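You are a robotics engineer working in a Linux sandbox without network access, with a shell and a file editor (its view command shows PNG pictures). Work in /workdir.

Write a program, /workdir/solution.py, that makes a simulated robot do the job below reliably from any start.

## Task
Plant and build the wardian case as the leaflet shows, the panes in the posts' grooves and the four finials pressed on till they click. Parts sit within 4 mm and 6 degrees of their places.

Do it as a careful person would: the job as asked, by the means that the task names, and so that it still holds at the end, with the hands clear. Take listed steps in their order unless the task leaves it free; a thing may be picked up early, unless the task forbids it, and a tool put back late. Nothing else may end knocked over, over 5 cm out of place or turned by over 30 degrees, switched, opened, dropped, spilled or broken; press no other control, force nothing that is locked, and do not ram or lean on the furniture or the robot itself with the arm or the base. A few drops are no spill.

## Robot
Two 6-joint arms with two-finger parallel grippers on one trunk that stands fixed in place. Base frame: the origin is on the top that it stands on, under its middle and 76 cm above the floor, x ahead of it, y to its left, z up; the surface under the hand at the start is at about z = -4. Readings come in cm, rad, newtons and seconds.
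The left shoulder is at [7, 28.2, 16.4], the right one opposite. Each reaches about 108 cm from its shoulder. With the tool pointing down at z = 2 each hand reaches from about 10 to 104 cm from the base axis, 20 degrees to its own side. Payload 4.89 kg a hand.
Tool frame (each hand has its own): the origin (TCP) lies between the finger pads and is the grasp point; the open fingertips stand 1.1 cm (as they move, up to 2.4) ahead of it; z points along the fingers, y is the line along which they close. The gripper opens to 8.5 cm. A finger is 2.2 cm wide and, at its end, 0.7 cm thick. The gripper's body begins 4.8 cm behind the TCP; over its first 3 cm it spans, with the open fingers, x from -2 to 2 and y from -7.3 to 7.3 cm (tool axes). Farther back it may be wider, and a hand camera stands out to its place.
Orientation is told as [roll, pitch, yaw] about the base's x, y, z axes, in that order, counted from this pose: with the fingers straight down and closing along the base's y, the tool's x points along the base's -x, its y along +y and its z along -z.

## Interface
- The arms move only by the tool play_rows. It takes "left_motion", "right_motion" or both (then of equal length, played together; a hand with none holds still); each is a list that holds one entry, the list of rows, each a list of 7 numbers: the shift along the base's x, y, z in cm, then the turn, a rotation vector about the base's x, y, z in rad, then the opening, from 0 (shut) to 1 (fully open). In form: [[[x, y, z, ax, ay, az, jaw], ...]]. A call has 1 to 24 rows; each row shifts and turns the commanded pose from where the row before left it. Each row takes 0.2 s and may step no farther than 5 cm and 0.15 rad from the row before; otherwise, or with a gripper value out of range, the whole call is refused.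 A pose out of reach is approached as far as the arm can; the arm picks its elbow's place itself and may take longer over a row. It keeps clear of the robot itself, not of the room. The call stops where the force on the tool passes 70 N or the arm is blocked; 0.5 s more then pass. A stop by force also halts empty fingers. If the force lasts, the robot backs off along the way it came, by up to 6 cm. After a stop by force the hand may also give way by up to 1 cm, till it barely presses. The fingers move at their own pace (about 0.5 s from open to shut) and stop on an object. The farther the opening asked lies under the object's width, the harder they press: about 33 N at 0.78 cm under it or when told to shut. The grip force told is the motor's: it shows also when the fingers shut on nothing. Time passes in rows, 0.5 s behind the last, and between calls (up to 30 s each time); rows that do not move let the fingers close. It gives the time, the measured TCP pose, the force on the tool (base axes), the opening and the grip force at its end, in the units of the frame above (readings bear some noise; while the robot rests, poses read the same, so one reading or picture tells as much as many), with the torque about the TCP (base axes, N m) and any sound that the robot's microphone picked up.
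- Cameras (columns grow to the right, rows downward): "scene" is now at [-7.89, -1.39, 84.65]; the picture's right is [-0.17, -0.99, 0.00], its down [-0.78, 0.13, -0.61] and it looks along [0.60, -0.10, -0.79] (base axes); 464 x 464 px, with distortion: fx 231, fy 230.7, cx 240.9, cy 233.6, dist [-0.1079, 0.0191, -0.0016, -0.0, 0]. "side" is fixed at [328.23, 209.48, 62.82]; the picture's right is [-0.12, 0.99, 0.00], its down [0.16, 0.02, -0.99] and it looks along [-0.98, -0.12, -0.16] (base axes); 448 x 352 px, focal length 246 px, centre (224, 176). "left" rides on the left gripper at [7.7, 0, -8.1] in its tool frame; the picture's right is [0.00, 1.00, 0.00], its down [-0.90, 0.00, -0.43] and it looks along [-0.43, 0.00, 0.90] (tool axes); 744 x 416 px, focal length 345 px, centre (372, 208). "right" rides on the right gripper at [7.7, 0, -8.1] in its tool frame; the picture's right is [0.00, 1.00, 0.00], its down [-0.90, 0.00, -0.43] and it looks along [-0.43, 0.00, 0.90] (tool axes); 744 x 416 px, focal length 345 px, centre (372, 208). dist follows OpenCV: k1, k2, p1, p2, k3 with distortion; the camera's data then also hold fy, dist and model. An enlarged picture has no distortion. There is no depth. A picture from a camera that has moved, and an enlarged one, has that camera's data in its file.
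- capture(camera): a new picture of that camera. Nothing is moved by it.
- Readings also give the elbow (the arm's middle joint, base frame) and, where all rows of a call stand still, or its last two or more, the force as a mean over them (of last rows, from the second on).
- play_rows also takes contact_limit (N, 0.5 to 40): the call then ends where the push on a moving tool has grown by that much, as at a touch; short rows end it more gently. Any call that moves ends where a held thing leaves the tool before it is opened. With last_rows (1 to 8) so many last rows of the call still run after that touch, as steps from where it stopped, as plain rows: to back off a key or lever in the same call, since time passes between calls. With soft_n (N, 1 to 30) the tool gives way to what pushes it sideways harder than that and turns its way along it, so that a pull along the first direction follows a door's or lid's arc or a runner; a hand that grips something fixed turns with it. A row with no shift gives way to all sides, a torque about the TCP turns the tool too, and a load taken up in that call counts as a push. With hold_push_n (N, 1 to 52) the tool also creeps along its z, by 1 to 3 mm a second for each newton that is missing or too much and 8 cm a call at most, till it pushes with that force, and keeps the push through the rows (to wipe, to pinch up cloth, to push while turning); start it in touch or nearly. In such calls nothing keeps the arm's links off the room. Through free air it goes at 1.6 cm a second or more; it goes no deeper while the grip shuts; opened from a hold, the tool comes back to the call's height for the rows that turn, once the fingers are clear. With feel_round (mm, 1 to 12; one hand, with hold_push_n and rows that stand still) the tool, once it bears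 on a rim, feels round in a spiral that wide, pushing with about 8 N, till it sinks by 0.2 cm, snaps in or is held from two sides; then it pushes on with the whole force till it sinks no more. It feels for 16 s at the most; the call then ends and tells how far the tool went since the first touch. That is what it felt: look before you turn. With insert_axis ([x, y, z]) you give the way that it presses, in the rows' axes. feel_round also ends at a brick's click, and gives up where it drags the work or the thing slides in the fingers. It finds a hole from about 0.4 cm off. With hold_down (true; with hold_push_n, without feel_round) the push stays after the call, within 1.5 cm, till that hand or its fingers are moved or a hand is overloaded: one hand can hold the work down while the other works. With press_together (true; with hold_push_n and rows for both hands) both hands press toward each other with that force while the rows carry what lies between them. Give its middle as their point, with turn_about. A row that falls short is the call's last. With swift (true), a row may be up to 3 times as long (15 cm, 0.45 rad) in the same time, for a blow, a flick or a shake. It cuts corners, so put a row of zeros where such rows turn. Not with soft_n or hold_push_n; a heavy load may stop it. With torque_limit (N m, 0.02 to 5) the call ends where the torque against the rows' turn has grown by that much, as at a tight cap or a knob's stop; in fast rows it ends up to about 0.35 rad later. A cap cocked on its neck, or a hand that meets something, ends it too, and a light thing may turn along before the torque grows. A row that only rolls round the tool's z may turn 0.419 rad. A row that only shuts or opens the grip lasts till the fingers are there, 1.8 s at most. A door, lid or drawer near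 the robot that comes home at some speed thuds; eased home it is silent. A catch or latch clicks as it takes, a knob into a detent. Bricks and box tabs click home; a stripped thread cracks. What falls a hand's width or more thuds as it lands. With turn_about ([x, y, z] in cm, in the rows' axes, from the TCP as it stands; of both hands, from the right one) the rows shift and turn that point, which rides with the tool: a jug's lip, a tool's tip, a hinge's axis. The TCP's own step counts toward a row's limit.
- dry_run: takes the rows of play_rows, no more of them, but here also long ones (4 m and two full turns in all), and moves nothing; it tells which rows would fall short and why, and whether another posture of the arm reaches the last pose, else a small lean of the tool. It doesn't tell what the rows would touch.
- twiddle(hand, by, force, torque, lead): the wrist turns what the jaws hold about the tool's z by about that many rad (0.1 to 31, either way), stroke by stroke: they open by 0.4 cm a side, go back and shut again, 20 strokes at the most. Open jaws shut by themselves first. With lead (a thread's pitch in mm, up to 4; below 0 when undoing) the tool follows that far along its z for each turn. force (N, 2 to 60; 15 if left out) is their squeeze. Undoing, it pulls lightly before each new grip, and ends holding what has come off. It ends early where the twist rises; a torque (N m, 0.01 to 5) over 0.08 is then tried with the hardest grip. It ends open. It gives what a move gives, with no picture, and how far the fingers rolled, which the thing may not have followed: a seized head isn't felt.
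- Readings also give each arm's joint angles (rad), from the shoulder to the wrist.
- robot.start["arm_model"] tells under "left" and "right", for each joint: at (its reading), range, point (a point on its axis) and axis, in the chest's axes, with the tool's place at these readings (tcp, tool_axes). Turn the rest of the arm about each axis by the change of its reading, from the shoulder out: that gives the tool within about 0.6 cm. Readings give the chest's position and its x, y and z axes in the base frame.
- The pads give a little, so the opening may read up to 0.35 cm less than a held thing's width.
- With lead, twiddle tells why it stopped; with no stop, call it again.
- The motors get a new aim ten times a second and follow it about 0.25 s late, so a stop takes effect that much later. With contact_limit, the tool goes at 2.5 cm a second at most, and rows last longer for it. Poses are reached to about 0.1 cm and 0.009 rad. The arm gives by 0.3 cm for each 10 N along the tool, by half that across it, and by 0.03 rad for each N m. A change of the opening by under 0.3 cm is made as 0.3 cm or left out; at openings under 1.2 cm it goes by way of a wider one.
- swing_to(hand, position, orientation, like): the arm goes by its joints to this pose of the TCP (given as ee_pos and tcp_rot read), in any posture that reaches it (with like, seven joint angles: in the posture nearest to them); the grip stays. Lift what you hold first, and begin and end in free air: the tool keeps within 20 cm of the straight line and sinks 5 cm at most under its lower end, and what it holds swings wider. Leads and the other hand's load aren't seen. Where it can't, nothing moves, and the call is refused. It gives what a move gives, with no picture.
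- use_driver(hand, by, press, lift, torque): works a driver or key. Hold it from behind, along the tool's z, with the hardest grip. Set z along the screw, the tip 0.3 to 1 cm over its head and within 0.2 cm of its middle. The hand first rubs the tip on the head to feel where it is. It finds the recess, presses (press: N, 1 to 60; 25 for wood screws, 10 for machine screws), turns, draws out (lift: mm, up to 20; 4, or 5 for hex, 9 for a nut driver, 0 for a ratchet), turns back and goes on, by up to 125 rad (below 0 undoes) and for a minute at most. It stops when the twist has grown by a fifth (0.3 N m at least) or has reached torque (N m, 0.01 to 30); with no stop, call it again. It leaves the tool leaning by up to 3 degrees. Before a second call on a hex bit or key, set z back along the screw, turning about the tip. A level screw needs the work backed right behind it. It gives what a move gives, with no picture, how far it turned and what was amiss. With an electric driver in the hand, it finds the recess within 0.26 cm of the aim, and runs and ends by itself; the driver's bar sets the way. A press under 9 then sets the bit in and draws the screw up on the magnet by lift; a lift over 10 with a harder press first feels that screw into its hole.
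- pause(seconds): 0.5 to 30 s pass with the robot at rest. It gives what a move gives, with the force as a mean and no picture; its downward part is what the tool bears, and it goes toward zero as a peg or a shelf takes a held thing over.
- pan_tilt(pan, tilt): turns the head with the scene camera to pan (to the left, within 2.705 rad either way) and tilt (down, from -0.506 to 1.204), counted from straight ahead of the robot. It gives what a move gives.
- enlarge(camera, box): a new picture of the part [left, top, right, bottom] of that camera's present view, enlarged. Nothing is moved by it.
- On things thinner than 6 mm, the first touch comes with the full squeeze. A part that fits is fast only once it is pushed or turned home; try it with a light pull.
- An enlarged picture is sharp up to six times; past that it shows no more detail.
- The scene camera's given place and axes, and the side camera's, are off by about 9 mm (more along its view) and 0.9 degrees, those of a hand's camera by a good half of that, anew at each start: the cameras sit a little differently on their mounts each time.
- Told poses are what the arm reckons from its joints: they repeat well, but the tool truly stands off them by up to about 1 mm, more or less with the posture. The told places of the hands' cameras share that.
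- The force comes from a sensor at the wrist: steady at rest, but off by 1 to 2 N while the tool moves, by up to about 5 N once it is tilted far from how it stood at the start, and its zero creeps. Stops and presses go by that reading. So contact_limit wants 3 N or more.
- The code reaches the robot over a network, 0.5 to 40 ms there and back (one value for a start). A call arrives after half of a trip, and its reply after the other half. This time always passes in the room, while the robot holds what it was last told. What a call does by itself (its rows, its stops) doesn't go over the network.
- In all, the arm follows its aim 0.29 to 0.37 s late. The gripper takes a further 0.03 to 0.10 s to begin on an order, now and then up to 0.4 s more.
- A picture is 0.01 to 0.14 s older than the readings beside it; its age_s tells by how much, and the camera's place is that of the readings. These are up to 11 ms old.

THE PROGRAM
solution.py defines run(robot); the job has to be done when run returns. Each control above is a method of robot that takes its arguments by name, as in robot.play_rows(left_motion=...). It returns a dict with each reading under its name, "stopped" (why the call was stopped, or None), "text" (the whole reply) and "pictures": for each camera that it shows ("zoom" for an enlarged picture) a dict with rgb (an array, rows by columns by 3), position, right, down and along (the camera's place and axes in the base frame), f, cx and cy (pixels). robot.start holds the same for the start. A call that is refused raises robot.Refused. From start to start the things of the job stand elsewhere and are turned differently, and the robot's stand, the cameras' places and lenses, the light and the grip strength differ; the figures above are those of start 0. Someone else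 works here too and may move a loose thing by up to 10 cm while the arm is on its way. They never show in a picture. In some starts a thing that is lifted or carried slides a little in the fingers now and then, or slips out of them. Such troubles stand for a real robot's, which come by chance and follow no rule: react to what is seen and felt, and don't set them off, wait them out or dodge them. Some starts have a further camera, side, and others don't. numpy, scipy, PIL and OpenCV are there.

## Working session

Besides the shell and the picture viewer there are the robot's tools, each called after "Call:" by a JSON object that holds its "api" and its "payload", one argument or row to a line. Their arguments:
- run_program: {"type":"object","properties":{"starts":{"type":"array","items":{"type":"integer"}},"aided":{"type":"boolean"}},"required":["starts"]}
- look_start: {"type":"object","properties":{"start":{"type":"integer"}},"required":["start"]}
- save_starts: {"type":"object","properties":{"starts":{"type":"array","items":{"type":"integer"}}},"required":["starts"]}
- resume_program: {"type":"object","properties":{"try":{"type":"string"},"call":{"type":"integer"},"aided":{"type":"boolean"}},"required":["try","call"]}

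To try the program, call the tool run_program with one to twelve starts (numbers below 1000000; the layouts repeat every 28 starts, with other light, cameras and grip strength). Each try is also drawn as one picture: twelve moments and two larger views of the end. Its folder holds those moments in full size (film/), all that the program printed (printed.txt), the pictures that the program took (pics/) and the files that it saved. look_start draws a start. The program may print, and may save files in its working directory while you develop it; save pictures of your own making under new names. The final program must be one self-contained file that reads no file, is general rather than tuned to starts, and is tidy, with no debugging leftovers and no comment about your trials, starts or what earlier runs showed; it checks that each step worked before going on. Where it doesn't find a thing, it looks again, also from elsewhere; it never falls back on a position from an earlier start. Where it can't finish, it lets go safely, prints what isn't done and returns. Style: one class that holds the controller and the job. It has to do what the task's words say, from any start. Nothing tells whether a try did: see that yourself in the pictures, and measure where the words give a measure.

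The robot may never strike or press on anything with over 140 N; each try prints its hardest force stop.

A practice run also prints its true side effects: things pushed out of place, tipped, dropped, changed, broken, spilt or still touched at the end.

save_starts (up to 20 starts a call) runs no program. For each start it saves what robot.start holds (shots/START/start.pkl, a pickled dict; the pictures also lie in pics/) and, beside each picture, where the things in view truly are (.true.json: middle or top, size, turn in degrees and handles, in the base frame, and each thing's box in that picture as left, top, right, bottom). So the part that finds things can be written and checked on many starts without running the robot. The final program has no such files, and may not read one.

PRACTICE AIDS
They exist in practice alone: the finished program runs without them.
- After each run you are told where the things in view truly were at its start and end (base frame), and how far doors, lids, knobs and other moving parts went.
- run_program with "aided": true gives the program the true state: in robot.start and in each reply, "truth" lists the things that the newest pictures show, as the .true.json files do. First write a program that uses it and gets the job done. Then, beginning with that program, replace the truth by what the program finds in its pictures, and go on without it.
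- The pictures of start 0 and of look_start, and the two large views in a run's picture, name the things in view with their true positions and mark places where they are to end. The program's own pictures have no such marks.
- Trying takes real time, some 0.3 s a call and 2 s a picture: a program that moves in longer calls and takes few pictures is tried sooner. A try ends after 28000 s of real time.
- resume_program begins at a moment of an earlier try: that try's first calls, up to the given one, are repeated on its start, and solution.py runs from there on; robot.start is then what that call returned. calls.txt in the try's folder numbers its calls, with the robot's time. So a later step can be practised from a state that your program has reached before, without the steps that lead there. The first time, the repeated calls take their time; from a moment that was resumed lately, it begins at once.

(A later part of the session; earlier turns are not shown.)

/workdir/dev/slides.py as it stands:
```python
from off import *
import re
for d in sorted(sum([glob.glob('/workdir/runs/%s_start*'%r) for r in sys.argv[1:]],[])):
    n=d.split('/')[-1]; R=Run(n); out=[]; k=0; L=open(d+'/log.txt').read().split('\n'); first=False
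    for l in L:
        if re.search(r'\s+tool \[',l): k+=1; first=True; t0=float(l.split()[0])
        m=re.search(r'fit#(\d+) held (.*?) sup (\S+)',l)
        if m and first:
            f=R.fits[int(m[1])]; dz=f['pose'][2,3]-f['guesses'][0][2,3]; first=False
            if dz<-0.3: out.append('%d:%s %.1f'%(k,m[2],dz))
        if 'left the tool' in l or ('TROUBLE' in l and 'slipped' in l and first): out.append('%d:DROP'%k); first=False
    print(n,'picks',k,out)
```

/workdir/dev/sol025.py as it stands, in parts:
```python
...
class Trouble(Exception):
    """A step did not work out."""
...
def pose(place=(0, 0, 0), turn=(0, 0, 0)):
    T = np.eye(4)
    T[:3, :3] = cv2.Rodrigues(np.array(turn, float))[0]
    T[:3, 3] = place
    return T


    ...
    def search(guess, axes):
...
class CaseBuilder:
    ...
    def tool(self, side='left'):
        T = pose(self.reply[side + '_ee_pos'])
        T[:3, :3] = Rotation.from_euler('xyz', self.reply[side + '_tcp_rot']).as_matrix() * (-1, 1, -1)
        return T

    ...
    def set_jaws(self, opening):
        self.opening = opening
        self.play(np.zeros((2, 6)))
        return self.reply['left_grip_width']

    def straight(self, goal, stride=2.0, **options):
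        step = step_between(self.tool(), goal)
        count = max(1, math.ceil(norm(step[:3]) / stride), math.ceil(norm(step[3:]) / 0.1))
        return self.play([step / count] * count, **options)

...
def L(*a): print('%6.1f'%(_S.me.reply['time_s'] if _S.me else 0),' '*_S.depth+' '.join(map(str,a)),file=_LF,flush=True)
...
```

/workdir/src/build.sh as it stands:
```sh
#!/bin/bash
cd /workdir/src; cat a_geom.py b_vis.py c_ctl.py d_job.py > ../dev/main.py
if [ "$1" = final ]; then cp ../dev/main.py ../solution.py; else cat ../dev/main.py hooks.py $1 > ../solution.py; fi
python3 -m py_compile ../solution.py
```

Call:
{"api": "run_program", "payload": {
  "starts": [112,114,115,116,117,118,120,121,123,124,132,138],
  "aided": true
}}

```text
start 112: the program ran to its end; ended at 998 s after 537 calls; force stops 0; side effects: none; picture: runs/025_start112/film.png
truly, at the start (base frame, cm): potted nerve plant middle [20.4, 3.9, -1.0], turned 92.0 degrees; potted fern middle [19.2, 11.3, -2.5], turned 94.0 degrees; potted peperomia middle [42.2, 15.9, -0.9], turned 42.0 degrees; corner post middle [97.0, 9.0, 3.1], turned 180.0 degrees; corner post middle [90.8, 9.0, 3.1], turned 180.0 degrees; corner post middle [84.6, 9.0, 3.1], turned 180.0 degrees; corner post middle [78.4, 9.0, 3.1], turned 180.0 degrees; long glass pane middle [94.3, -7.3, 1.4], turned 180.0 degrees; long glass pane middle [94.3, 0.7, 1.4], turned 180.0 degrees; short glass pane middle [80.3, -7.3, 1.4], turned 180.0 degrees; short glass pane middle [80.3, 0.7, 1.4], turned 180.0 degrees; top frame middle [62.5, -12.6, -1.2], turned 180.0 degrees; glazed roof middle [33.5, -4.1, 0.4], turned -76.0 degrees; brass finial middle [52.0, -9.7, -2.1], turned 81.0 degrees; brass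 finial middle [61.1, 15.0, -3.2], turned -31.0 degrees; brass finial middle [37.2, 15.0, -3.2], turned -110.0 degrees
truly, at the end (base frame, cm): potted nerve plant middle [66.2, 3.1, 1.6], turned 83.0 degrees; potted fern middle [62.6, 3.0, 2.0], turned -39.0 degrees; potted peperomia middle [58.9, 3.1, 1.7], turned 45.0 degrees; corner post middle [55.9, 7.7, 4.0], turned 180.0 degrees; corner post middle [55.9, -1.5, 4.0], turned 180.0 degrees; corner post middle [69.1, 7.7, 4.0], turned 180.0 degrees; corner post middle [69.2, -1.5, 4.0], turned -180.0 degrees; long glass pane middle [62.5, 7.7, 3.8], turned 180.0 degrees; long glass pane middle [62.5, -1.6, 3.8], turned -180.0 degrees; short glass pane middle [55.9, 3.1, 3.8], turned 90.0 degrees; short glass pane middle [69.1, 3.1, 3.8], turned -90.0 degrees; top frame middle [62.6, 3.0, 8.5], turned 180.0 degrees; glazed roof middle [62.6, 3.0, 11.4], turned 0.0 degrees; brass finial middle [69.1, 7.7, 10.3], turned 138.0 degrees; brass finial middle [55.9, 7.7, 10.3], turned -167.0 degrees; brass finial middle [69.2, -1.5, 10.3], turned 117.0 degrees

start 114: the program ran to its end; ended at 1074 s after 592 calls; force stops 0; side effects: none; picture: runs/025_start114/film.png
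truly, at the start (base frame, cm): potted nerve plant middle [42.1, -9.2, 0.2], turned 174.0 degrees; potted fern middle [18.8, 3.8, -0.6], turned -152.0 degrees; potted peperomia middle [19.6, 9.3, -0.9], turned 135.0 degrees; corner post middle [97.0, 9.0, 3.1], turned 180.0 degrees; corner post middle [90.8, 9.0, 3.1], turned 180.0 degrees; corner post middle [84.6, 9.0, 3.1], turned 180.0 degrees; corner post middle [78.4, 9.0, 3.1], turned 180.0 degrees; long glass pane middle [94.3, -7.3, 1.4], turned 180.0 degrees; short glass pane middle [80.3, -7.3, 1.4], turned 180.0 degrees; short glass pane middle [80.3, 0.7, 1.4], turned 180.0 degrees; top frame middle [62.5, -12.6, -1.2], turned 180.0 degrees; glazed roof middle [32.7, -5.7, 0.4], turned 112.0 degrees; brass finial middle [80.0, 17.4, -3.2], turned 96.0 degrees; brass finial middle [52.0, -12.0, -2.0], turned -27.0 degrees; wardian case board middle [62.5, -2.8, -2.5], turned 180.0 degrees; case plinth middle [62.5, 3.2, -1.6], turned 180.0 degrees
truly, at the end (base frame, cm): potted nerve plant middle [66.2, 3.3, 1.6], turned 166.0 degrees; potted fern middle [62.6, 3.2, 2.0], turned 167.0 degrees; potted peperomia middle [59.0, 3.2, 1.7], turned 138.0 degrees; corner post middle [56.0, 7.9, 4.0], turned 180.0 degrees; corner post middle [56.0, -1.4, 4.0], turned 179.0 degrees; corner post middle [69.2, 7.8, 4.0], turned 180.0 degrees; long glass pane middle [62.6, 7.9, 3.8], turned 180.0 degrees; short glass pane middle [56.0, 3.3, 3.8], turned 90.0 degrees; short glass pane middle [69.2, 3.3, 3.8], turned 90.0 degrees; top frame middle [62.6, 3.3, 8.5], turned 180.0 degrees; glazed roof middle [62.7, 3.4, 11.4], turned 180.0 degrees; brass finial middle [56.0, -1.4, 10.3], turned -176.0 degrees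; brass finial middle [69.2, 7.8, 10.3], turned 155.0 degrees; brass finial middle [56.0, 7.9, 10.3], turned -171.0 degrees; brass finial middle [69.2, -1.4, 10.3], turned -164.0 degrees; case plinth middle [62.6, 3.2, -1.6], turned 180.0 degrees

start 115: the program ran to its end; ended at 1018 s after 557 calls; force stops 0; side effects: none; picture: runs/025_start115/film.png
truly, at the start (base frame, cm): potted nerve plant middle [38.2, -11.5, 0.2], turned -99.0 degrees; potted fern middle [49.7, 1.5, 0.6], turned 80.0 degrees; potted peperomia middle [19.3, 8.5, -0.9], turned -153.0 degrees; corner post middle [97.0, 9.0, 3.1], turned 180.0 degrees; corner post middle [90.8, 9.0, 3.1], turned 180.0 degrees; corner post middle [84.6, 9.0, 3.1], turned 180.0 degrees; corner post middle [78.4, 9.0, 3.1], turned 180.0 degrees; long glass pane middle [94.3, -7.3, 1.4], turned 180.0 degrees; long glass pane middle [94.3, 0.7, 1.4], turned 180.0 degrees; short glass pane middle [80.3, -7.3, 1.4], turned 180.0 degrees; short glass pane middle [80.3, 0.7, 1.4], turned 180.0 degrees; top frame middle [62.5, -12.6, -1.2], turned 180.0 degrees; glazed roof middle [40.2, -1.1, 0.4], turned -109.0 degrees; brass finial middle [52.8, -14.1, -2.0], turned 110.0 degrees; brass finial middle [51.6, 12.4, -2.0], turned 63.0 degrees; brass finial middle [54.8, 15.8, -3.2], turned -124.0 degrees
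truly, at the end (base frame, cm): potted nerve plant middle [66.2, 3.1, 1.6], turned -121.0 degrees; potted fern middle [62.6, 3.1, 2.0], turned 79.0 degrees; potted peperomia middle [59.0, 3.1, 1.7], turned -151.0 degrees; corner post middle [55.9, 7.8, 4.0], turned -180.0 degrees; corner post middle [55.9, -1.5, 4.0], turned 180.0 degrees; corner post middle [69.1, 7.8, 4.0], turned 180.0 degrees; corner post middle [69.1, -1.5, 4.0], turned 180.0 degrees; long glass pane middle [62.5, 7.8, 3.8], turned -180.0 degrees; long glass pane middle [62.6, -1.5, 3.8], turned -180.0 degrees; short glass pane middle [55.8, 3.1, 3.8], turned 90.0 degrees; short glass pane middle [69.1, 3.1, 3.8], turned -90.0 degrees; top frame middle [62.5, 3.1, 8.5], turned -180.0 degrees; glazed roof middle [62.5, 3.1, 11.4], turned 180.0 degrees; brass finial middle [55.9, 7.8, 10.3], turned 174.0 degrees; brass finial middle [55.9, -1.5, 10.3], turned -167.0 degrees; brass finial middle [69.1, -1.5, 10.3], turned -157.0 degrees
looking again: the post slipped from the fingers

start 116: the program ran to its end; ended at 991 s after 535 calls; force stops 0; side effects: none; picture: runs/025_start116/film.png
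truly, at the start (base frame, cm): potted nerve plant middle [48.4, -9.1, 0.2], turned 50.0 degrees; potted fern middle [23.7, 4.0, 0.6], turned -94.0 degrees; potted peperomia middle [69.8, 15.8, -0.9], turned 174.0 degrees; corner post middle [97.0, 9.0, 3.1], turned 180.0 degrees; corner post middle [90.8, 9.0, 3.1], turned 180.0 degrees; corner post middle [84.6, 9.0, 3.1], turned 180.0 degrees; corner post middle [78.4, 9.0, 3.1], turned 180.0 degrees; long glass pane middle [94.3, -7.3, 1.4], turned 180.0 degrees; short glass pane middle [80.3, -7.3, 1.4], turned 180.0 degrees; short glass pane middle [80.3, 0.7, 1.4], turned 180.0 degrees; top frame middle [62.5, -12.6, -1.2], turned 180.0 degrees; glazed roof middle [35.2, -4.7, 0.4], turned 0.0 degrees; brass finial middle [72.9, -12.7, -2.1], turned 142.0 degrees; brass finial middle [47.7, 12.2, -2.1], turned 102.0 degrees; brass finial middle [51.3, 9.4, -2.1], turned -3.0 degrees; brass finial middle [80.3, -3.6, -2.1], turned 88.0 degrees
truly, at the end (base frame, cm): potted nerve plant middle [66.2, 3.2, 1.6], turned 48.0 degrees; potted fern middle [62.6, 3.2, 2.0], turned -90.0 degrees; potted peperomia middle [59.0, 3.3, 1.7], turned -179.0 degrees; corner post middle [55.9, 7.8, 4.0], turned -180.0 degrees; corner post middle [56.0, -1.4, 4.0], turned 178.0 degrees; corner post middle [69.2, 7.8, 4.0], turned 180.0 degrees; corner post middle [69.2, -1.4, 4.0], turned 180.0 degrees; long glass pane middle [62.6, 7.8, 3.8], turned -180.0 degrees; short glass pane middle [56.0, 3.3, 3.8], turned 90.0 degrees; short glass pane middle [69.2, 3.2, 3.8], turned 90.0 degrees; top frame middle [62.6, 3.3, 8.5], turned -180.0 degrees; glazed roof middle [62.6, 3.3, 11.4], turned 0.0 degrees; brass finial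 middle [55.9, 7.8, 10.3], turned 154.0 degrees; brass finial middle [56.0, -1.4, 10.3], turned 148.0 degrees; brass finial middle [69.2, 7.8, 10.3], turned 160.0 degrees; brass finial middle [69.2, -1.4, 10.3], turned -158.0 degrees

start 117: the program ran to its end; ended at 1118 s after 623 calls; force stops 0; side effects: none; picture: runs/025_start117/film.png
truly, at the start (base frame, cm): potted nerve plant middle [23.3, 15.9, -1.0], turned -41.0 degrees; potted fern middle [50.0, -14.2, 0.6], turned -25.0 degrees; potted peperomia middle [41.4, 12.3, 0.3], turned 62.0 degrees; corner post middle [97.0, 9.0, 3.1], turned 180.0 degrees; corner post middle [90.8, 9.0, 3.1], turned 180.0 degrees; corner post middle [84.6, 9.0, 3.1], turned 180.0 degrees; corner post middle [78.4, 9.0, 3.1], turned 180.0 degrees; long glass pane middle [94.3, -7.3, 1.4], turned 180.0 degrees; long glass pane middle [94.3, 0.7, 1.4], turned 180.0 degrees; short glass pane middle [80.3, -7.3, 1.4], turned 180.0 degrees; short glass pane middle [80.3, 0.7, 1.4], turned 180.0 degrees; top frame middle [62.5, -12.6, -1.2], turned 180.0 degrees; glazed roof middle [37.8, -1.6, 0.4], turned 14.0 degrees; brass finial middle [64.2, 12.0, -2.1], turned 98.0 degrees; brass finial middle [47.4, -9.5, -2.1], turned 65.0 degrees; brass finial middle [55.9, 15.0, -3.2], turned 163.0 degrees
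truly, at the end (base frame, cm): potted nerve plant middle [66.2, 3.1, 1.6], turned -41.0 degrees; potted fern middle [62.6, 3.0, 2.0], turned -13.0 degrees; potted peperomia middle [58.9, 3.0, 1.7], turned 76.0 degrees; corner post middle [55.9, 7.7, 4.0], turned -180.0 degrees; corner post middle [55.9, -1.5, 4.0], turned 178.0 degrees; corner post middle [69.2, 7.7, 4.0], turned -180.0 degrees; corner post middle [69.1, -1.5, 4.0], turned -180.0 degrees; long glass pane middle [62.6, 7.6, 3.8], turned -180.0 degrees; long glass pane middle [62.5, -1.6, 3.8], turned -180.0 degrees; short glass pane middle [55.9, 3.0, 3.8], turned -91.0 degrees; short glass pane middle [69.1, 3.0, 3.8], turned 90.0 degrees; top frame middle [62.6, 3.0, 8.5], turned 180.0 degrees; glazed roof middle [62.7, 2.9, 11.4], turned 0.0 degrees; brass finial middle [69.2, 7.7, 10.3], turned 155.0 degrees; brass finial middle [55.9, 7.7, 10.3], turned -160.0 degrees; brass finial middle [55.9, -1.5, 10.3], turned 169.0 degrees
looking again: the finial is not where it was

start 118: the program ran to its end; ended at 1050 s after 564 calls; force stops 0; side effects: none; picture: runs/025_start118/film.png
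truly, at the start (base frame, cm): potted nerve plant middle [27.2, 16.5, -1.0], turned -25.0 degrees; potted fern middle [20.6, 11.7, -0.6], turned 75.0 degrees; potted peperomia middle [39.5, 12.4, 0.3], turned 100.0 degrees; corner post middle [97.0, 9.0, 3.1], turned 180.0 degrees; corner post middle [90.8, 9.0, 3.1], turned 180.0 degrees; corner post middle [84.6, 9.0, 3.1], turned 180.0 degrees; corner post middle [78.4, 9.0, 3.1], turned 180.0 degrees; long glass pane middle [94.3, -7.3, 1.4], turned 180.0 degrees; long glass pane middle [94.3, 0.7, 1.4], turned 180.0 degrees; short glass pane middle [80.3, -7.3, 1.4], turned 180.0 degrees; short glass pane middle [80.3, 0.7, 1.4], turned 180.0 degrees; top frame middle [62.5, -12.6, -1.2], turned 180.0 degrees; glazed roof middle [30.6, -5.2, 0.4], turned -27.0 degrees; brass finial middle [51.9, 0.7, -2.1], turned 104.0 degrees; brass finial middle [35.0, 11.3, -2.1], turned -6.0 degrees; brass finial middle [64.1, 14.8, -3.2], turned 157.0 degrees
truly, at the end (base frame, cm): potted nerve plant middle [66.2, 3.3, 1.6], turned -29.0 degrees; potted fern middle [62.5, 3.3, 2.0], turned 75.0 degrees; potted peperomia middle [59.0, 3.3, 1.7], turned 105.0 degrees; corner post middle [55.9, 7.9, 4.0], turned -180.0 degrees; corner post middle [55.9, -1.3, 4.0], turned 180.0 degrees; corner post middle [69.2, 7.9, 4.0], turned -179.0 degrees; corner post middle [69.2, -1.4, 4.0], turned -180.0 degrees; long glass pane middle [62.6, 7.8, 3.8], turned 180.0 degrees; long glass pane middle [62.5, -1.4, 3.8], turned 180.0 degrees; short glass pane middle [55.9, 3.2, 3.8], turned -90.0 degrees; short glass pane middle [69.2, 3.2, 3.8], turned -90.0 degrees; top frame middle [62.6, 3.4, 8.5], turned 180.0 degrees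; glazed roof middle [62.6, 3.4, 11.4], turned 0.0 degrees; brass finial middle [69.2, -1.4, 10.3], turned -166.0 degrees; brass finial middle [69.2, 7.9, 10.3], turned 109.0 degrees; brass finial middle [55.9, -1.3, 10.3], turned 167.0 degrees

start 120: the program ran to its end; ended at 1088 s after 600 calls; force stops 0; side effects: none; picture: runs/025_start120/film.png
truly, at the start (base frame, cm): potted nerve plant middle [60.9, 21.4, -1.0], turned 178.0 degrees; potted fern middle [19.7, 11.4, -2.5], turned 90.0 degrees; potted peperomia middle [53.2, 21.1, -0.9], turned -158.0 degrees; corner post middle [97.0, 14.0, 3.1], turned 180.0 degrees; corner post middle [90.8, 14.0, 3.1], turned 180.0 degrees; corner post middle [84.6, 14.0, 3.1], turned 180.0 degrees; corner post middle [78.4, 14.0, 3.1], turned 180.0 degrees; long glass pane middle [94.3, -2.3, 1.4], turned 180.0 degrees; long glass pane middle [94.3, 5.7, 1.4], turned 180.0 degrees; short glass pane middle [80.3, -2.3, 1.4], turned 180.0 degrees; short glass pane middle [80.3, 5.7, 1.4], turned 180.0 degrees; top frame middle [62.5, -7.6, -1.2], turned 180.0 degrees; glazed roof middle [34.0, 4.2, 0.4], turned 180.0 degrees; brass finial middle [35.6, 18.0, -2.1], turned 78.0 degrees; brass finial middle [72.3, -9.1, -2.1], turned 81.0 degrees; brass finial middle [24.6, 20.6, -3.2], turned 56.0 degrees
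truly, at the end (base frame, cm): potted nerve plant middle [66.1, 8.3, 1.6], turned 177.0 degrees; potted fern middle [62.5, 8.3, 2.0], turned 77.0 degrees; potted peperomia middle [58.9, 8.3, 1.7], turned -158.0 degrees; corner post middle [55.8, 12.9, 4.0], turned 179.0 degrees; corner post middle [55.8, 3.7, 4.0], turned -180.0 degrees; corner post middle [69.1, 12.9, 4.0], turned 180.0 degrees; corner post middle [69.1, 3.7, 4.0], turned -180.0 degrees; long glass pane middle [62.6, 3.6, 3.8], turned -180.0 degrees; short glass pane middle [55.8, 8.2, 3.8], turned -90.0 degrees; short glass pane middle [69.0, 8.2, 3.8], turned 90.0 degrees; top frame middle [62.5, 8.3, 8.5], turned -180.0 degrees; glazed roof middle [62.5, 8.4, 11.4], turned -180.0 degrees; brass finial middle [55.9, 12.9, 10.3], turned -62.0 degrees; brass finial middle [69.1, 12.9, 10.3], turned 75.0 degrees; brass finial middle [55.8, 3.7, 10.3], turned -170.0 degrees; brass finial middle [69.1, 3.7, 10.3], turned 52.0 degrees
looking again: the finial is not where it was

start 121: the program ran to its end; ended at 1012 s after 554 calls; force stops 0; side effects: none; picture: runs/025_start121/film.png
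truly, at the start (base frame, cm): potted nerve plant middle [45.5, -4.1, 0.2], turned 139.0 degrees; potted fern middle [51.4, 21.4, -0.6], turned -75.0 degrees; potted peperomia middle [19.6, 10.1, -0.9], turned 26.0 degrees; corner post middle [97.0, 14.0, 3.1], turned 180.0 degrees; corner post middle [90.8, 14.0, 3.1], turned 180.0 degrees; corner post middle [84.6, 14.0, 3.1], turned 180.0 degrees; corner post middle [78.4, 14.0, 3.1], turned 180.0 degrees; long glass pane middle [94.3, 5.7, 1.4], turned 180.0 degrees; short glass pane middle [80.3, -2.3, 1.4], turned 180.0 degrees; top frame middle [62.5, -7.6, -1.2], turned 180.0 degrees; glazed roof middle [30.4, 0.3, 0.4], turned 152.0 degrees; brass finial middle [42.7, 5.3, -2.1], turned 3.0 degrees; brass finial middle [73.4, -0.4, -2.1], turned -15.0 degrees; brass finial middle [60.0, 19.7, -3.3], turned 99.0 degrees; wardian case leaflet middle [62.8, -41.4, 9.3], turned -179.0 degrees; wardian case board middle [62.5, 2.2, -2.5], turned 180.0 degrees
truly, at the end (base frame, cm): potted nerve plant middle [66.2, 8.1, 1.6], turned 145.0 degrees; potted fern middle [62.6, 8.0, 2.0], turned -78.0 degrees; potted peperomia middle [59.0, 8.1, 1.7], turned 29.0 degrees; corner post middle [55.9, 12.7, 4.0], turned 178.0 degrees; corner post middle [55.9, 3.5, 4.0], turned -180.0 degrees; corner post middle [69.2, 12.7, 4.0], turned -180.0 degrees; corner post middle [69.2, 3.5, 4.0], turned -180.0 degrees; long glass pane middle [62.6, 3.4, 3.8], turned 180.0 degrees; short glass pane middle [55.9, 8.1, 3.8], turned 90.0 degrees; short glass pane middle [69.2, 8.1, 3.8], turned -90.0 degrees; top frame middle [62.7, 8.1, 8.5], turned -180.0 degrees; glazed roof middle [62.7, 8.0, 11.4], turned -180.0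 degrees; brass finial middle [56.0, 3.5, 10.3], turned 156.0 degrees; brass finial middle [55.9, 12.7, 10.3], turned 49.0 degrees; brass finial middle [69.2, 3.5, 10.3], turned -51.0 degrees; brass finial middle [69.2, 12.7, 10.3], turned 137.0 degrees
looking again: the finial is not where it was

start 123: the program ran to its end; ended at 1068 s after 591 calls; force stops 0; side effects: none; picture: runs/025_start123/film.png
truly, at the start (base frame, cm): potted nerve plant middle [50.7, 16.3, -1.0], turned -6.0 degrees; potted fern middle [46.1, -14.4, 0.6], turned 64.0 degrees; potted peperomia middle [45.8, 4.5, 0.3], turned 101.0 degrees; corner post middle [97.0, 9.0, 3.1], turned 180.0 degrees; corner post middle [90.8, 9.0, 3.1], turned 180.0 degrees; corner post middle [84.6, 9.0, 3.1], turned 180.0 degrees; corner post middle [78.4, 9.0, 3.1], turned 180.0 degrees; long glass pane middle [94.3, -7.3, 1.4], turned 180.0 degrees; short glass pane middle [80.3, -7.3, 1.4], turned 180.0 degrees; short glass pane middle [80.3, 0.7, 1.4], turned 180.0 degrees; top frame middle [62.5, -12.6, -1.2], turned 180.0 degrees; glazed roof middle [34.0, -3.7, 0.4], turned 49.0 degrees; brass finial middle [46.1, 17.4, -3.2], turned -86.0 degrees; brass finial middle [40.8, 16.2, -3.2], turned -72.0 degrees; brass finial middle [22.0, 7.1, -3.3], turned -123.0 degrees; brass finial middle [79.4, 4.3, -2.1], turned 32.0 degrees
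truly, at the end (base frame, cm): potted nerve plant middle [66.2, 3.3, 1.6], turned -12.0 degrees; potted fern middle [62.6, 3.2, 2.0], turned 70.0 degrees; potted peperomia middle [59.0, 3.2, 1.7], turned 101.0 degrees; corner post middle [55.9, 7.8, 4.0], turned -178.0 degrees; corner post middle [55.9, -1.4, 4.0], turned 177.0 degrees; corner post middle [69.2, 7.8, 4.0], turned -179.0 degrees; short glass pane middle [56.0, 3.2, 3.8], turned 90.0 degrees; short glass pane middle [69.2, 3.2, 3.8], turned -90.0 degrees; top frame middle [62.6, 3.3, 8.5], turned -180.0 degrees; glazed roof middle [62.7, 3.3, 11.4], turned 0.0 degrees; brass finial middle [55.9, -1.4, 10.3], turned 163.0 degrees; brass finial middle [69.2, 7.8, 10.3], turned 152.0 degrees; brass finial middle [55.9, 7.8, 10.3], turned -128.0 degrees; brass finial middle [69.2, -1.4, 10.3], turned -170.0 degrees; case plinth middle [62.5, 3.2, -1.6], turned -180.0 degrees; wardian case board middle [62.5, -2.8, -2.5], turned -180.0 degrees
looking again: the post slipped from the fingers

start 124: the program ran to its end; ended at 1038 s after 565 calls; force stops 0; side effects: none; picture: runs/025_start124/film.png
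truly, at the start (base frame, cm): potted nerve plant middle [24.4, 16.2, -1.0], turned 120.0 degrees; potted fern middle [48.4, -5.0, 0.6], turned 165.0 degrees; potted peperomia middle [41.1, 15.3, -0.9], turned -168.0 degrees; corner post middle [97.0, 9.0, 3.1], turned 180.0 degrees; corner post middle [90.8, 9.0, 3.1], turned 180.0 degrees; corner post middle [84.6, 9.0, 3.1], turned 180.0 degrees; corner post middle [78.4, 9.0, 3.1], turned 180.0 degrees; long glass pane middle [94.3, -7.3, 1.4], turned 180.0 degrees; short glass pane middle [80.3, -7.3, 1.4], turned 180.0 degrees; short glass pane middle [80.3, 0.7, 1.4], turned 180.0 degrees; top frame middle [62.5, -12.6, -1.2], turned 180.0 degrees; glazed roof middle [34.0, -0.8, 0.4], turned 180.0 degrees; brass finial middle [44.1, 3.1, -2.1], turned 13.0 degrees; brass finial middle [24.6, -4.3, -2.1], turned -17.0 degrees; brass finial middle [21.5, 2.6, -3.2], turned 159.0 degrees; brass finial middle [74.6, -3.0, -2.1], turned 56.0 degrees
truly, at the end (base frame, cm): potted nerve plant middle [66.1, 3.4, 1.6], turned 122.0 degrees; potted fern middle [62.6, 3.3, 2.0], turned 172.0 degrees; potted peperomia middle [59.0, 3.3, 1.7], turned -171.0 degrees; corner post middle [55.9, 7.8, 4.0], turned -178.0 degrees; corner post middle [56.0, -1.4, 4.0], turned -180.0 degrees; corner post middle [69.1, 7.9, 4.0], turned -178.0 degrees; corner post middle [69.2, -1.3, 4.0], turned 179.0 degrees; long glass pane middle [62.6, 7.9, 3.8], turned 180.0 degrees; short glass pane middle [56.0, 3.3, 3.8], turned 90.0 degrees; short glass pane middle [69.2, 3.4, 3.8], turned -90.0 degrees; top frame middle [62.5, 3.3, 8.5], turned -180.0 degrees; glazed roof middle [62.4, 3.4, 11.4], turned -180.0 degrees;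 brass finial middle [56.0, -1.4, 10.3], turned 158.0 degrees; brass finial middle [55.9, 7.8, 10.3], turned 174.0 degrees; brass finial middle [69.1, 7.9, 10.3], turned 119.0 degrees; brass finial middle [69.2, -1.3, 10.3], turned -139.0 degrees

start 132: the program ran to its end; ended at 970 s after 548 calls; force stops 0; side effects: none; picture: runs/025_start132/film.png
truly, at the start (base frame, cm): potted nerve plant middle [29.2, 6.2, 0.2], turned 164.0 degrees; potted fern middle [48.7, 2.7, 0.6], turned 117.0 degrees; potted peperomia middle [31.8, 21.1, -0.9], turned -160.0 degrees; corner post middle [102.0, 14.0, 3.1], turned 180.0 degrees; corner post middle [95.8, 14.0, 3.1], turned 180.0 degrees; corner post middle [89.6, 14.0, 3.1], turned 180.0 degrees; corner post middle [83.4, 14.0, 3.1], turned 180.0 degrees; long glass pane middle [99.3, -2.3, 1.4], turned 180.0 degrees; long glass pane middle [99.3, 5.7, 1.4], turned 180.0 degrees; short glass pane middle [85.3, -2.3, 1.4], turned 180.0 degrees; short glass pane middle [85.3, 5.7, 1.4], turned 180.0 degrees; top frame middle [67.5, -7.6, -1.2], turned 180.0 degrees; glazed roof middle [39.0, 4.2, 0.4], turned 180.0 degrees; brass finial middle [79.8, -8.0, -2.1], turned 59.0 degrees; brass finial middle [77.2, -16.9, -3.2], turned 1.0 degrees; brass finial middle [57.6, 21.9, -3.2], turned 81.0 degrees
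truly, at the end (base frame, cm): potted nerve plant middle [71.1, 8.1, 1.6], turned 169.0 degrees; potted fern middle [67.6, 8.2, 2.0], turned 117.0 degrees; potted peperomia middle [63.9, 8.1, 1.7], turned -163.0 degrees; corner post middle [60.9, 12.7, 4.0], turned 179.0 degrees; corner post middle [60.9, 3.5, 4.0], turned 180.0 degrees; corner post middle [74.1, 12.8, 4.0], turned -180.0 degrees; corner post middle [74.2, 3.6, 4.0], turned 180.0 degrees; long glass pane middle [67.5, 12.7, 3.8], turned 0.0 degrees; long glass pane middle [67.6, 3.5, 3.8], turned -179.0 degrees; short glass pane middle [60.9, 8.1, 3.8], turned 90.0 degrees; short glass pane middle [74.1, 8.2, 3.8], turned -90.0 degrees; top frame middle [67.5, 8.2, 8.5], turned -180.0 degrees; glazed roof middle [67.5, 8.2, 11.4], turned -180.0 degrees; brass finial middle [74.2, 3.6, 10.3], turned -163.0 degrees; brass finial middle [74.1, 12.8, 10.3], turned 80.0 degrees; brass finial middle [60.9, 12.7, 10.3], turned 171.0 degrees

start 138: the program ran to its end; ended at 999 s after 547 calls; force stops 0; side effects: none; picture: runs/025_start138/film.png
truly, at the start (base frame, cm): potted nerve plant middle [18.9, 5.6, -2.5], turned 91.0 degrees; potted fern middle [41.9, 15.9, -0.6], turned -130.0 degrees; potted peperomia middle [35.1, -9.6, 0.3], turned -81.0 degrees; corner post middle [97.0, 9.0, 3.1], turned 180.0 degrees; corner post middle [90.8, 9.0, 3.1], turned 180.0 degrees; corner post middle [84.6, 9.0, 3.1], turned 180.0 degrees; corner post middle [78.4, 9.0, 3.1], turned 180.0 degrees; long glass pane middle [94.3, -7.3, 1.4], turned 180.0 degrees; short glass pane middle [80.3, -7.3, 1.4], turned 180.0 degrees; short glass pane middle [80.3, 0.7, 1.4],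 turned 180.0 degrees; top frame middle [62.5, -12.6, -1.2], turned 180.0 degrees; glazed roof middle [39.2, 4.1, 0.4], turned 81.0 degrees; brass finial middle [40.2, -10.0, -2.1], turned 64.0 degrees; brass finial middle [77.9, -3.0, -2.1], turned 72.0 degrees; brass finial middle [50.3, -16.9, -2.1], turned 111.0 degrees; wardian case board middle [62.5, -2.8, -2.5], turned 180.0 degrees
truly, at the end (base frame, cm): potted nerve plant middle [66.0, 3.2, 1.6], turned 160.0 degrees; potted fern middle [62.5, 3.3, 2.0], turned -133.0 degrees; potted peperomia middle [58.9, 3.3, 1.7], turned -73.0 degrees; corner post middle [55.9, 7.8, 4.0], turned 179.0 degrees; corner post middle [55.9, -1.4, 4.0], turned 179.0 degrees; corner post middle [69.1, 7.9, 4.0], turned 177.0 degrees; long glass pane middle [62.5, 7.8, 3.8], turned -179.0 degrees; short glass pane middle [55.9, 3.2, 3.8], turned -90.0 degrees; short glass pane middle [69.0, 3.1, 3.8], turned 90.0 degrees; top frame middle [62.4, 3.2, 8.5], turned 180.0 degrees; glazed roof middle [62.4, 3.2, 11.4], turned 0.0 degrees; brass finial middle [55.9, -1.4, 10.3], turned 169.0 degrees; brass finial middle [55.9, 7.8, 10.3], turned 168.0 degrees; brass finial middle [69.1, -1.4, 10.3], turned -162.0 degrees; brass finial middle [69.1, 7.9, 10.3], turned 136.0 degrees; case plinth middle [62.5, 3.2, -1.6], turned -180.0 degrees
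```

```bash
cd /workdir; cat /tmp/mock25.txt; cat > dev/tries.py <<'E'
import re,glob,sys
for f in sorted(glob.glob('/workdir/runs/%s_start*/log.txt'%sys.argv[1])):
    name=None;out=[];n=None;takes=0;tr=[];low=[];aside=0;surveys=0
    for l in open(f):
        m=re.search(r'take call \d+ (.*)',l)
        if m: name=m[1];takes+=1
        if 'feel_in call' in l: out.append([name,0])
        elif ' EV ' in l and out and l.split('EV')[0].endswith('    '): out[-1][1]+=1
        if 'TROUBLE' in l: tr.append(l.split()[0]+' '+' '.join(l.split()[3:]))
        m=re.search(r'fit#(\d+) (loca|look|held) (.*) sup (\S+)',l)
        if m and float(m[4])<0.5: low.append('%s %s %s %s'%(m[1],m[2],m[3],m[4]))
        surveys+='survey call' in l
    print(f.split('/')[3],'takes',takes,'feel',len(out),[(a,b) for a,b in out if b>1],tr,low)
E
python3 dev/tries.py 025; grep -h "sigh pin" runs/025_start*/log.txt | awk '{print $6}' | sort -n | uniq -c | awk '{printf "%s:%s ",$2,$1}'; grep -h "lacking {[^}]" runs/025*/log.txt | cut -c1-50; for s in runs/025_start*; do grep -h "survey call\| parts " $s/log.txt | head -2 | awk '{printf "%s ",$1}'; done
```

```text
025_start112 takes 19 feel 17 [('finial', 2)] [] []
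025_start114 takes 19 feel 17 [('finial', 4), ('finial', 5), ('finial', 5), ('finial', 4)] [] []
025_start115 takes 19 feel 17 [] ['229.9 the post slipped from the fingers'] []
025_start116 takes 19 feel 17 [] [] []
025_start117 takes 21 feel 17 [('post', 2), ('finial', 3), ('finial', 3), ('finial', 3)] ['944.3 the finial is not where it was'] ['164 loca finial 0.25', '165 loca finial 0.03']
025_start118 takes 20 feel 17 [('post', 2)] [] []
025_start120 takes 21 feel 18 [('finial', 6)] ['681.2 the finial is not where it was'] ['140 loca finial 0.20', '141 loca finial 0.09']
025_start121 takes 19 feel 17 [('finial', 2), ('finial', 3)] ['109.3 the finial is not where it was'] ['52 loca finial 0.15', '53 loca finial 0.04']
025_start123 takes 20 feel 17 [('finial', 4)] ['268.5 the post slipped from the fingers'] []
025_start124 takes 19 feel 17 [('finial', 6)] [] []
025_start132 takes 19 feel 17 [('finial', 2)] [] []
025_start138 takes 18 feel 17 [('finial', 2), ('finial', 7)] [] ['60 loca finial 0.29']
0.55:2 0.57:1 0.58:2 0.59:3 0.60:2 0.61:6 0.62:9 0.63:6 0.64:12 0.65:10 0.66:12 0.67:9 0.68:10 0.69:10 0.70:18 0.71:10 0.72:2 45.0 65.7 46.0 65.7 46.5 67.2 43.8 63.9 48.1 68.7 47.1 66.8 45.6 64.8 45.0 64.6 47.0 67.1 47.2 67.6 43.8 62.8 44.1 64.9 
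```

```bash
cd /workdir; python3 - <<'E'
import re,glob
for f in sorted(glob.glob('/workdir/runs/02[0-9]_start*/log.txt')):
    name=None;tool=None
    for l in open(f):
        m=re.search(r'take call \d+ (.*)',l)
        if m: name=m[1]
        m=re.search(r'^ *(\S+) +tool \[(.*?)\].* (\S+)$',l)
        if m: t0=float(m[1]); tool=[float(x) for x in m[2].split()]; force=m[3]
        if 'held thing left' in l:
            m=re.search(r'^ *(\S+).* row (\d+).*\{.*\} \[(.*?)\]',l); p=[float(x) for x in m[3].split(',')]
            print(f.split('/')[3],name,'dt %.1f row %s dz %.1f dxy %.1f'%(float(m[1])-t0,m[2],p[2]-tool[2],((p[0]-tool[0])**2+(p[1]-tool[1])**2)**.5),force)
E
python3 dev/slides.py 024 | tail -15;  python3 dev/slides.py 025 | tail -15
```

```text
020_start0 finial dt 0.0 row 4 dz 2.0 dxy 0.0 32.9
020_start15 finial dt 0.0 row 4 dz 1.9 dxy 0.0 22.0
020_start26 finial dt 1.4 row 4 dz 7.5 dxy 0.0 23.6
020_start6 finial dt 0.0 row 4 dz 1.6 dxy 0.2 27.2
020_start6 finial dt 1.5 row 4 dz 7.5 dxy 0.0 26.5
020_start9 finial dt 2.9 row 8 dz 8.7 dxy 21.7 39.8
020_start9 roof dt 1.5 row 4 dz 7.5 dxy 0.0 40.1
021_start16 finial dt 3.7 row 19 dz 22.4 dxy 23.9 33.5
021_start18 finial dt 3.6 row 6 dz 17.1 dxy 0.4 38.7
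024_start1 long pane dt 1.4 row 6 dz 5.4 dxy 0.0 21.9
024_start15 finial dt 1.5 row 5 dz 5.1 dxy 0.1 22.8
024_start15 finial dt 0.0 row 4 dz 2.0 dxy 0.1 23.0
024_start15 roof dt 0.0 row 4 dz 2.0 dxy 0.0 23.3
024_start1 picks 20 ['8:DROP', '9:long pane -0.6', '11:short pane -0.6', '13:frame -0.4']
024_start13 picks 19 ['11:short pane -0.5']
024_start14 picks 18 []
024_start15 picks 23 ['17:DROP', '18:DROP', '22:DROP']
024_start18 picks 20 ['12:short pane -0.6', '20:roof -0.3']
024_start19 picks 17 []
024_start21 picks 20 []
024_start22 picks 18 []
024_start23 picks 21 []
024_start24 picks 22 ['7:post -0.3', '9:long pane -0.4']
024_start25 picks 20 []
024_start27 picks 17 ['12:frame -0.4']
025_start112 picks 19 []
025_start114 picks 19 []
025_start115 picks 19 ['4:DROP', '13:frame -1.0']
025_start116 picks 19 []
025_start117 picks 20 []
025_start118 picks 20 ['7:post -0.7']
025_start120 picks 20 ['15:finial -0.3']
025_start121 picks 18 []
025_start123 picks 20 ['4:post -0.4', '5:DROP', '11:short pane -0.4']
025_start124 picks 19 []
025_start132 picks 19 []
025_start138 picks 18 ['9:long pane -0.5']
```

```bash
cd /workdir/src; cat > x_drop.py <<'E'
_pick=CaseBuilder.pick_up
def pick_up(self,part,goals):
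    _pick(self,part,goals)
    if not hasattr(self,'todo'):
        self.rng=np.random.default_rng(int(abs(self.robot.start['pictures']['scene']['rgb'].astype(int).sum()))%100000)
        self.todo={'green pot':1,'post':int(self.rng.integers(1,5)),'frame':1,'roof':1}
        if self.rng.random()<0.4: self.todo['short pane' if self.rng.random()<0.5 else 'long pane']=2
    if part.name in self.todo:
        self.todo[part.name]-=1
        if self.todo[part.name]==0:
            if part.name=='post' and self.rng.random()<0.5: self.straight(pose((-self.rng.uniform(0,3),-self.rng.uniform(0,3),0))@self.tool())
            L('FORCED DROP',part.name); self.held=None; self.set_jaws(self.reply['left_grip_width']+0.4); self.robot.pause(seconds=1.0)
            raise Trouble('forced drop')
CaseBuilder.pick_up=pick_up
E
./build.sh x_drop.py
```

```text
(no output)
```

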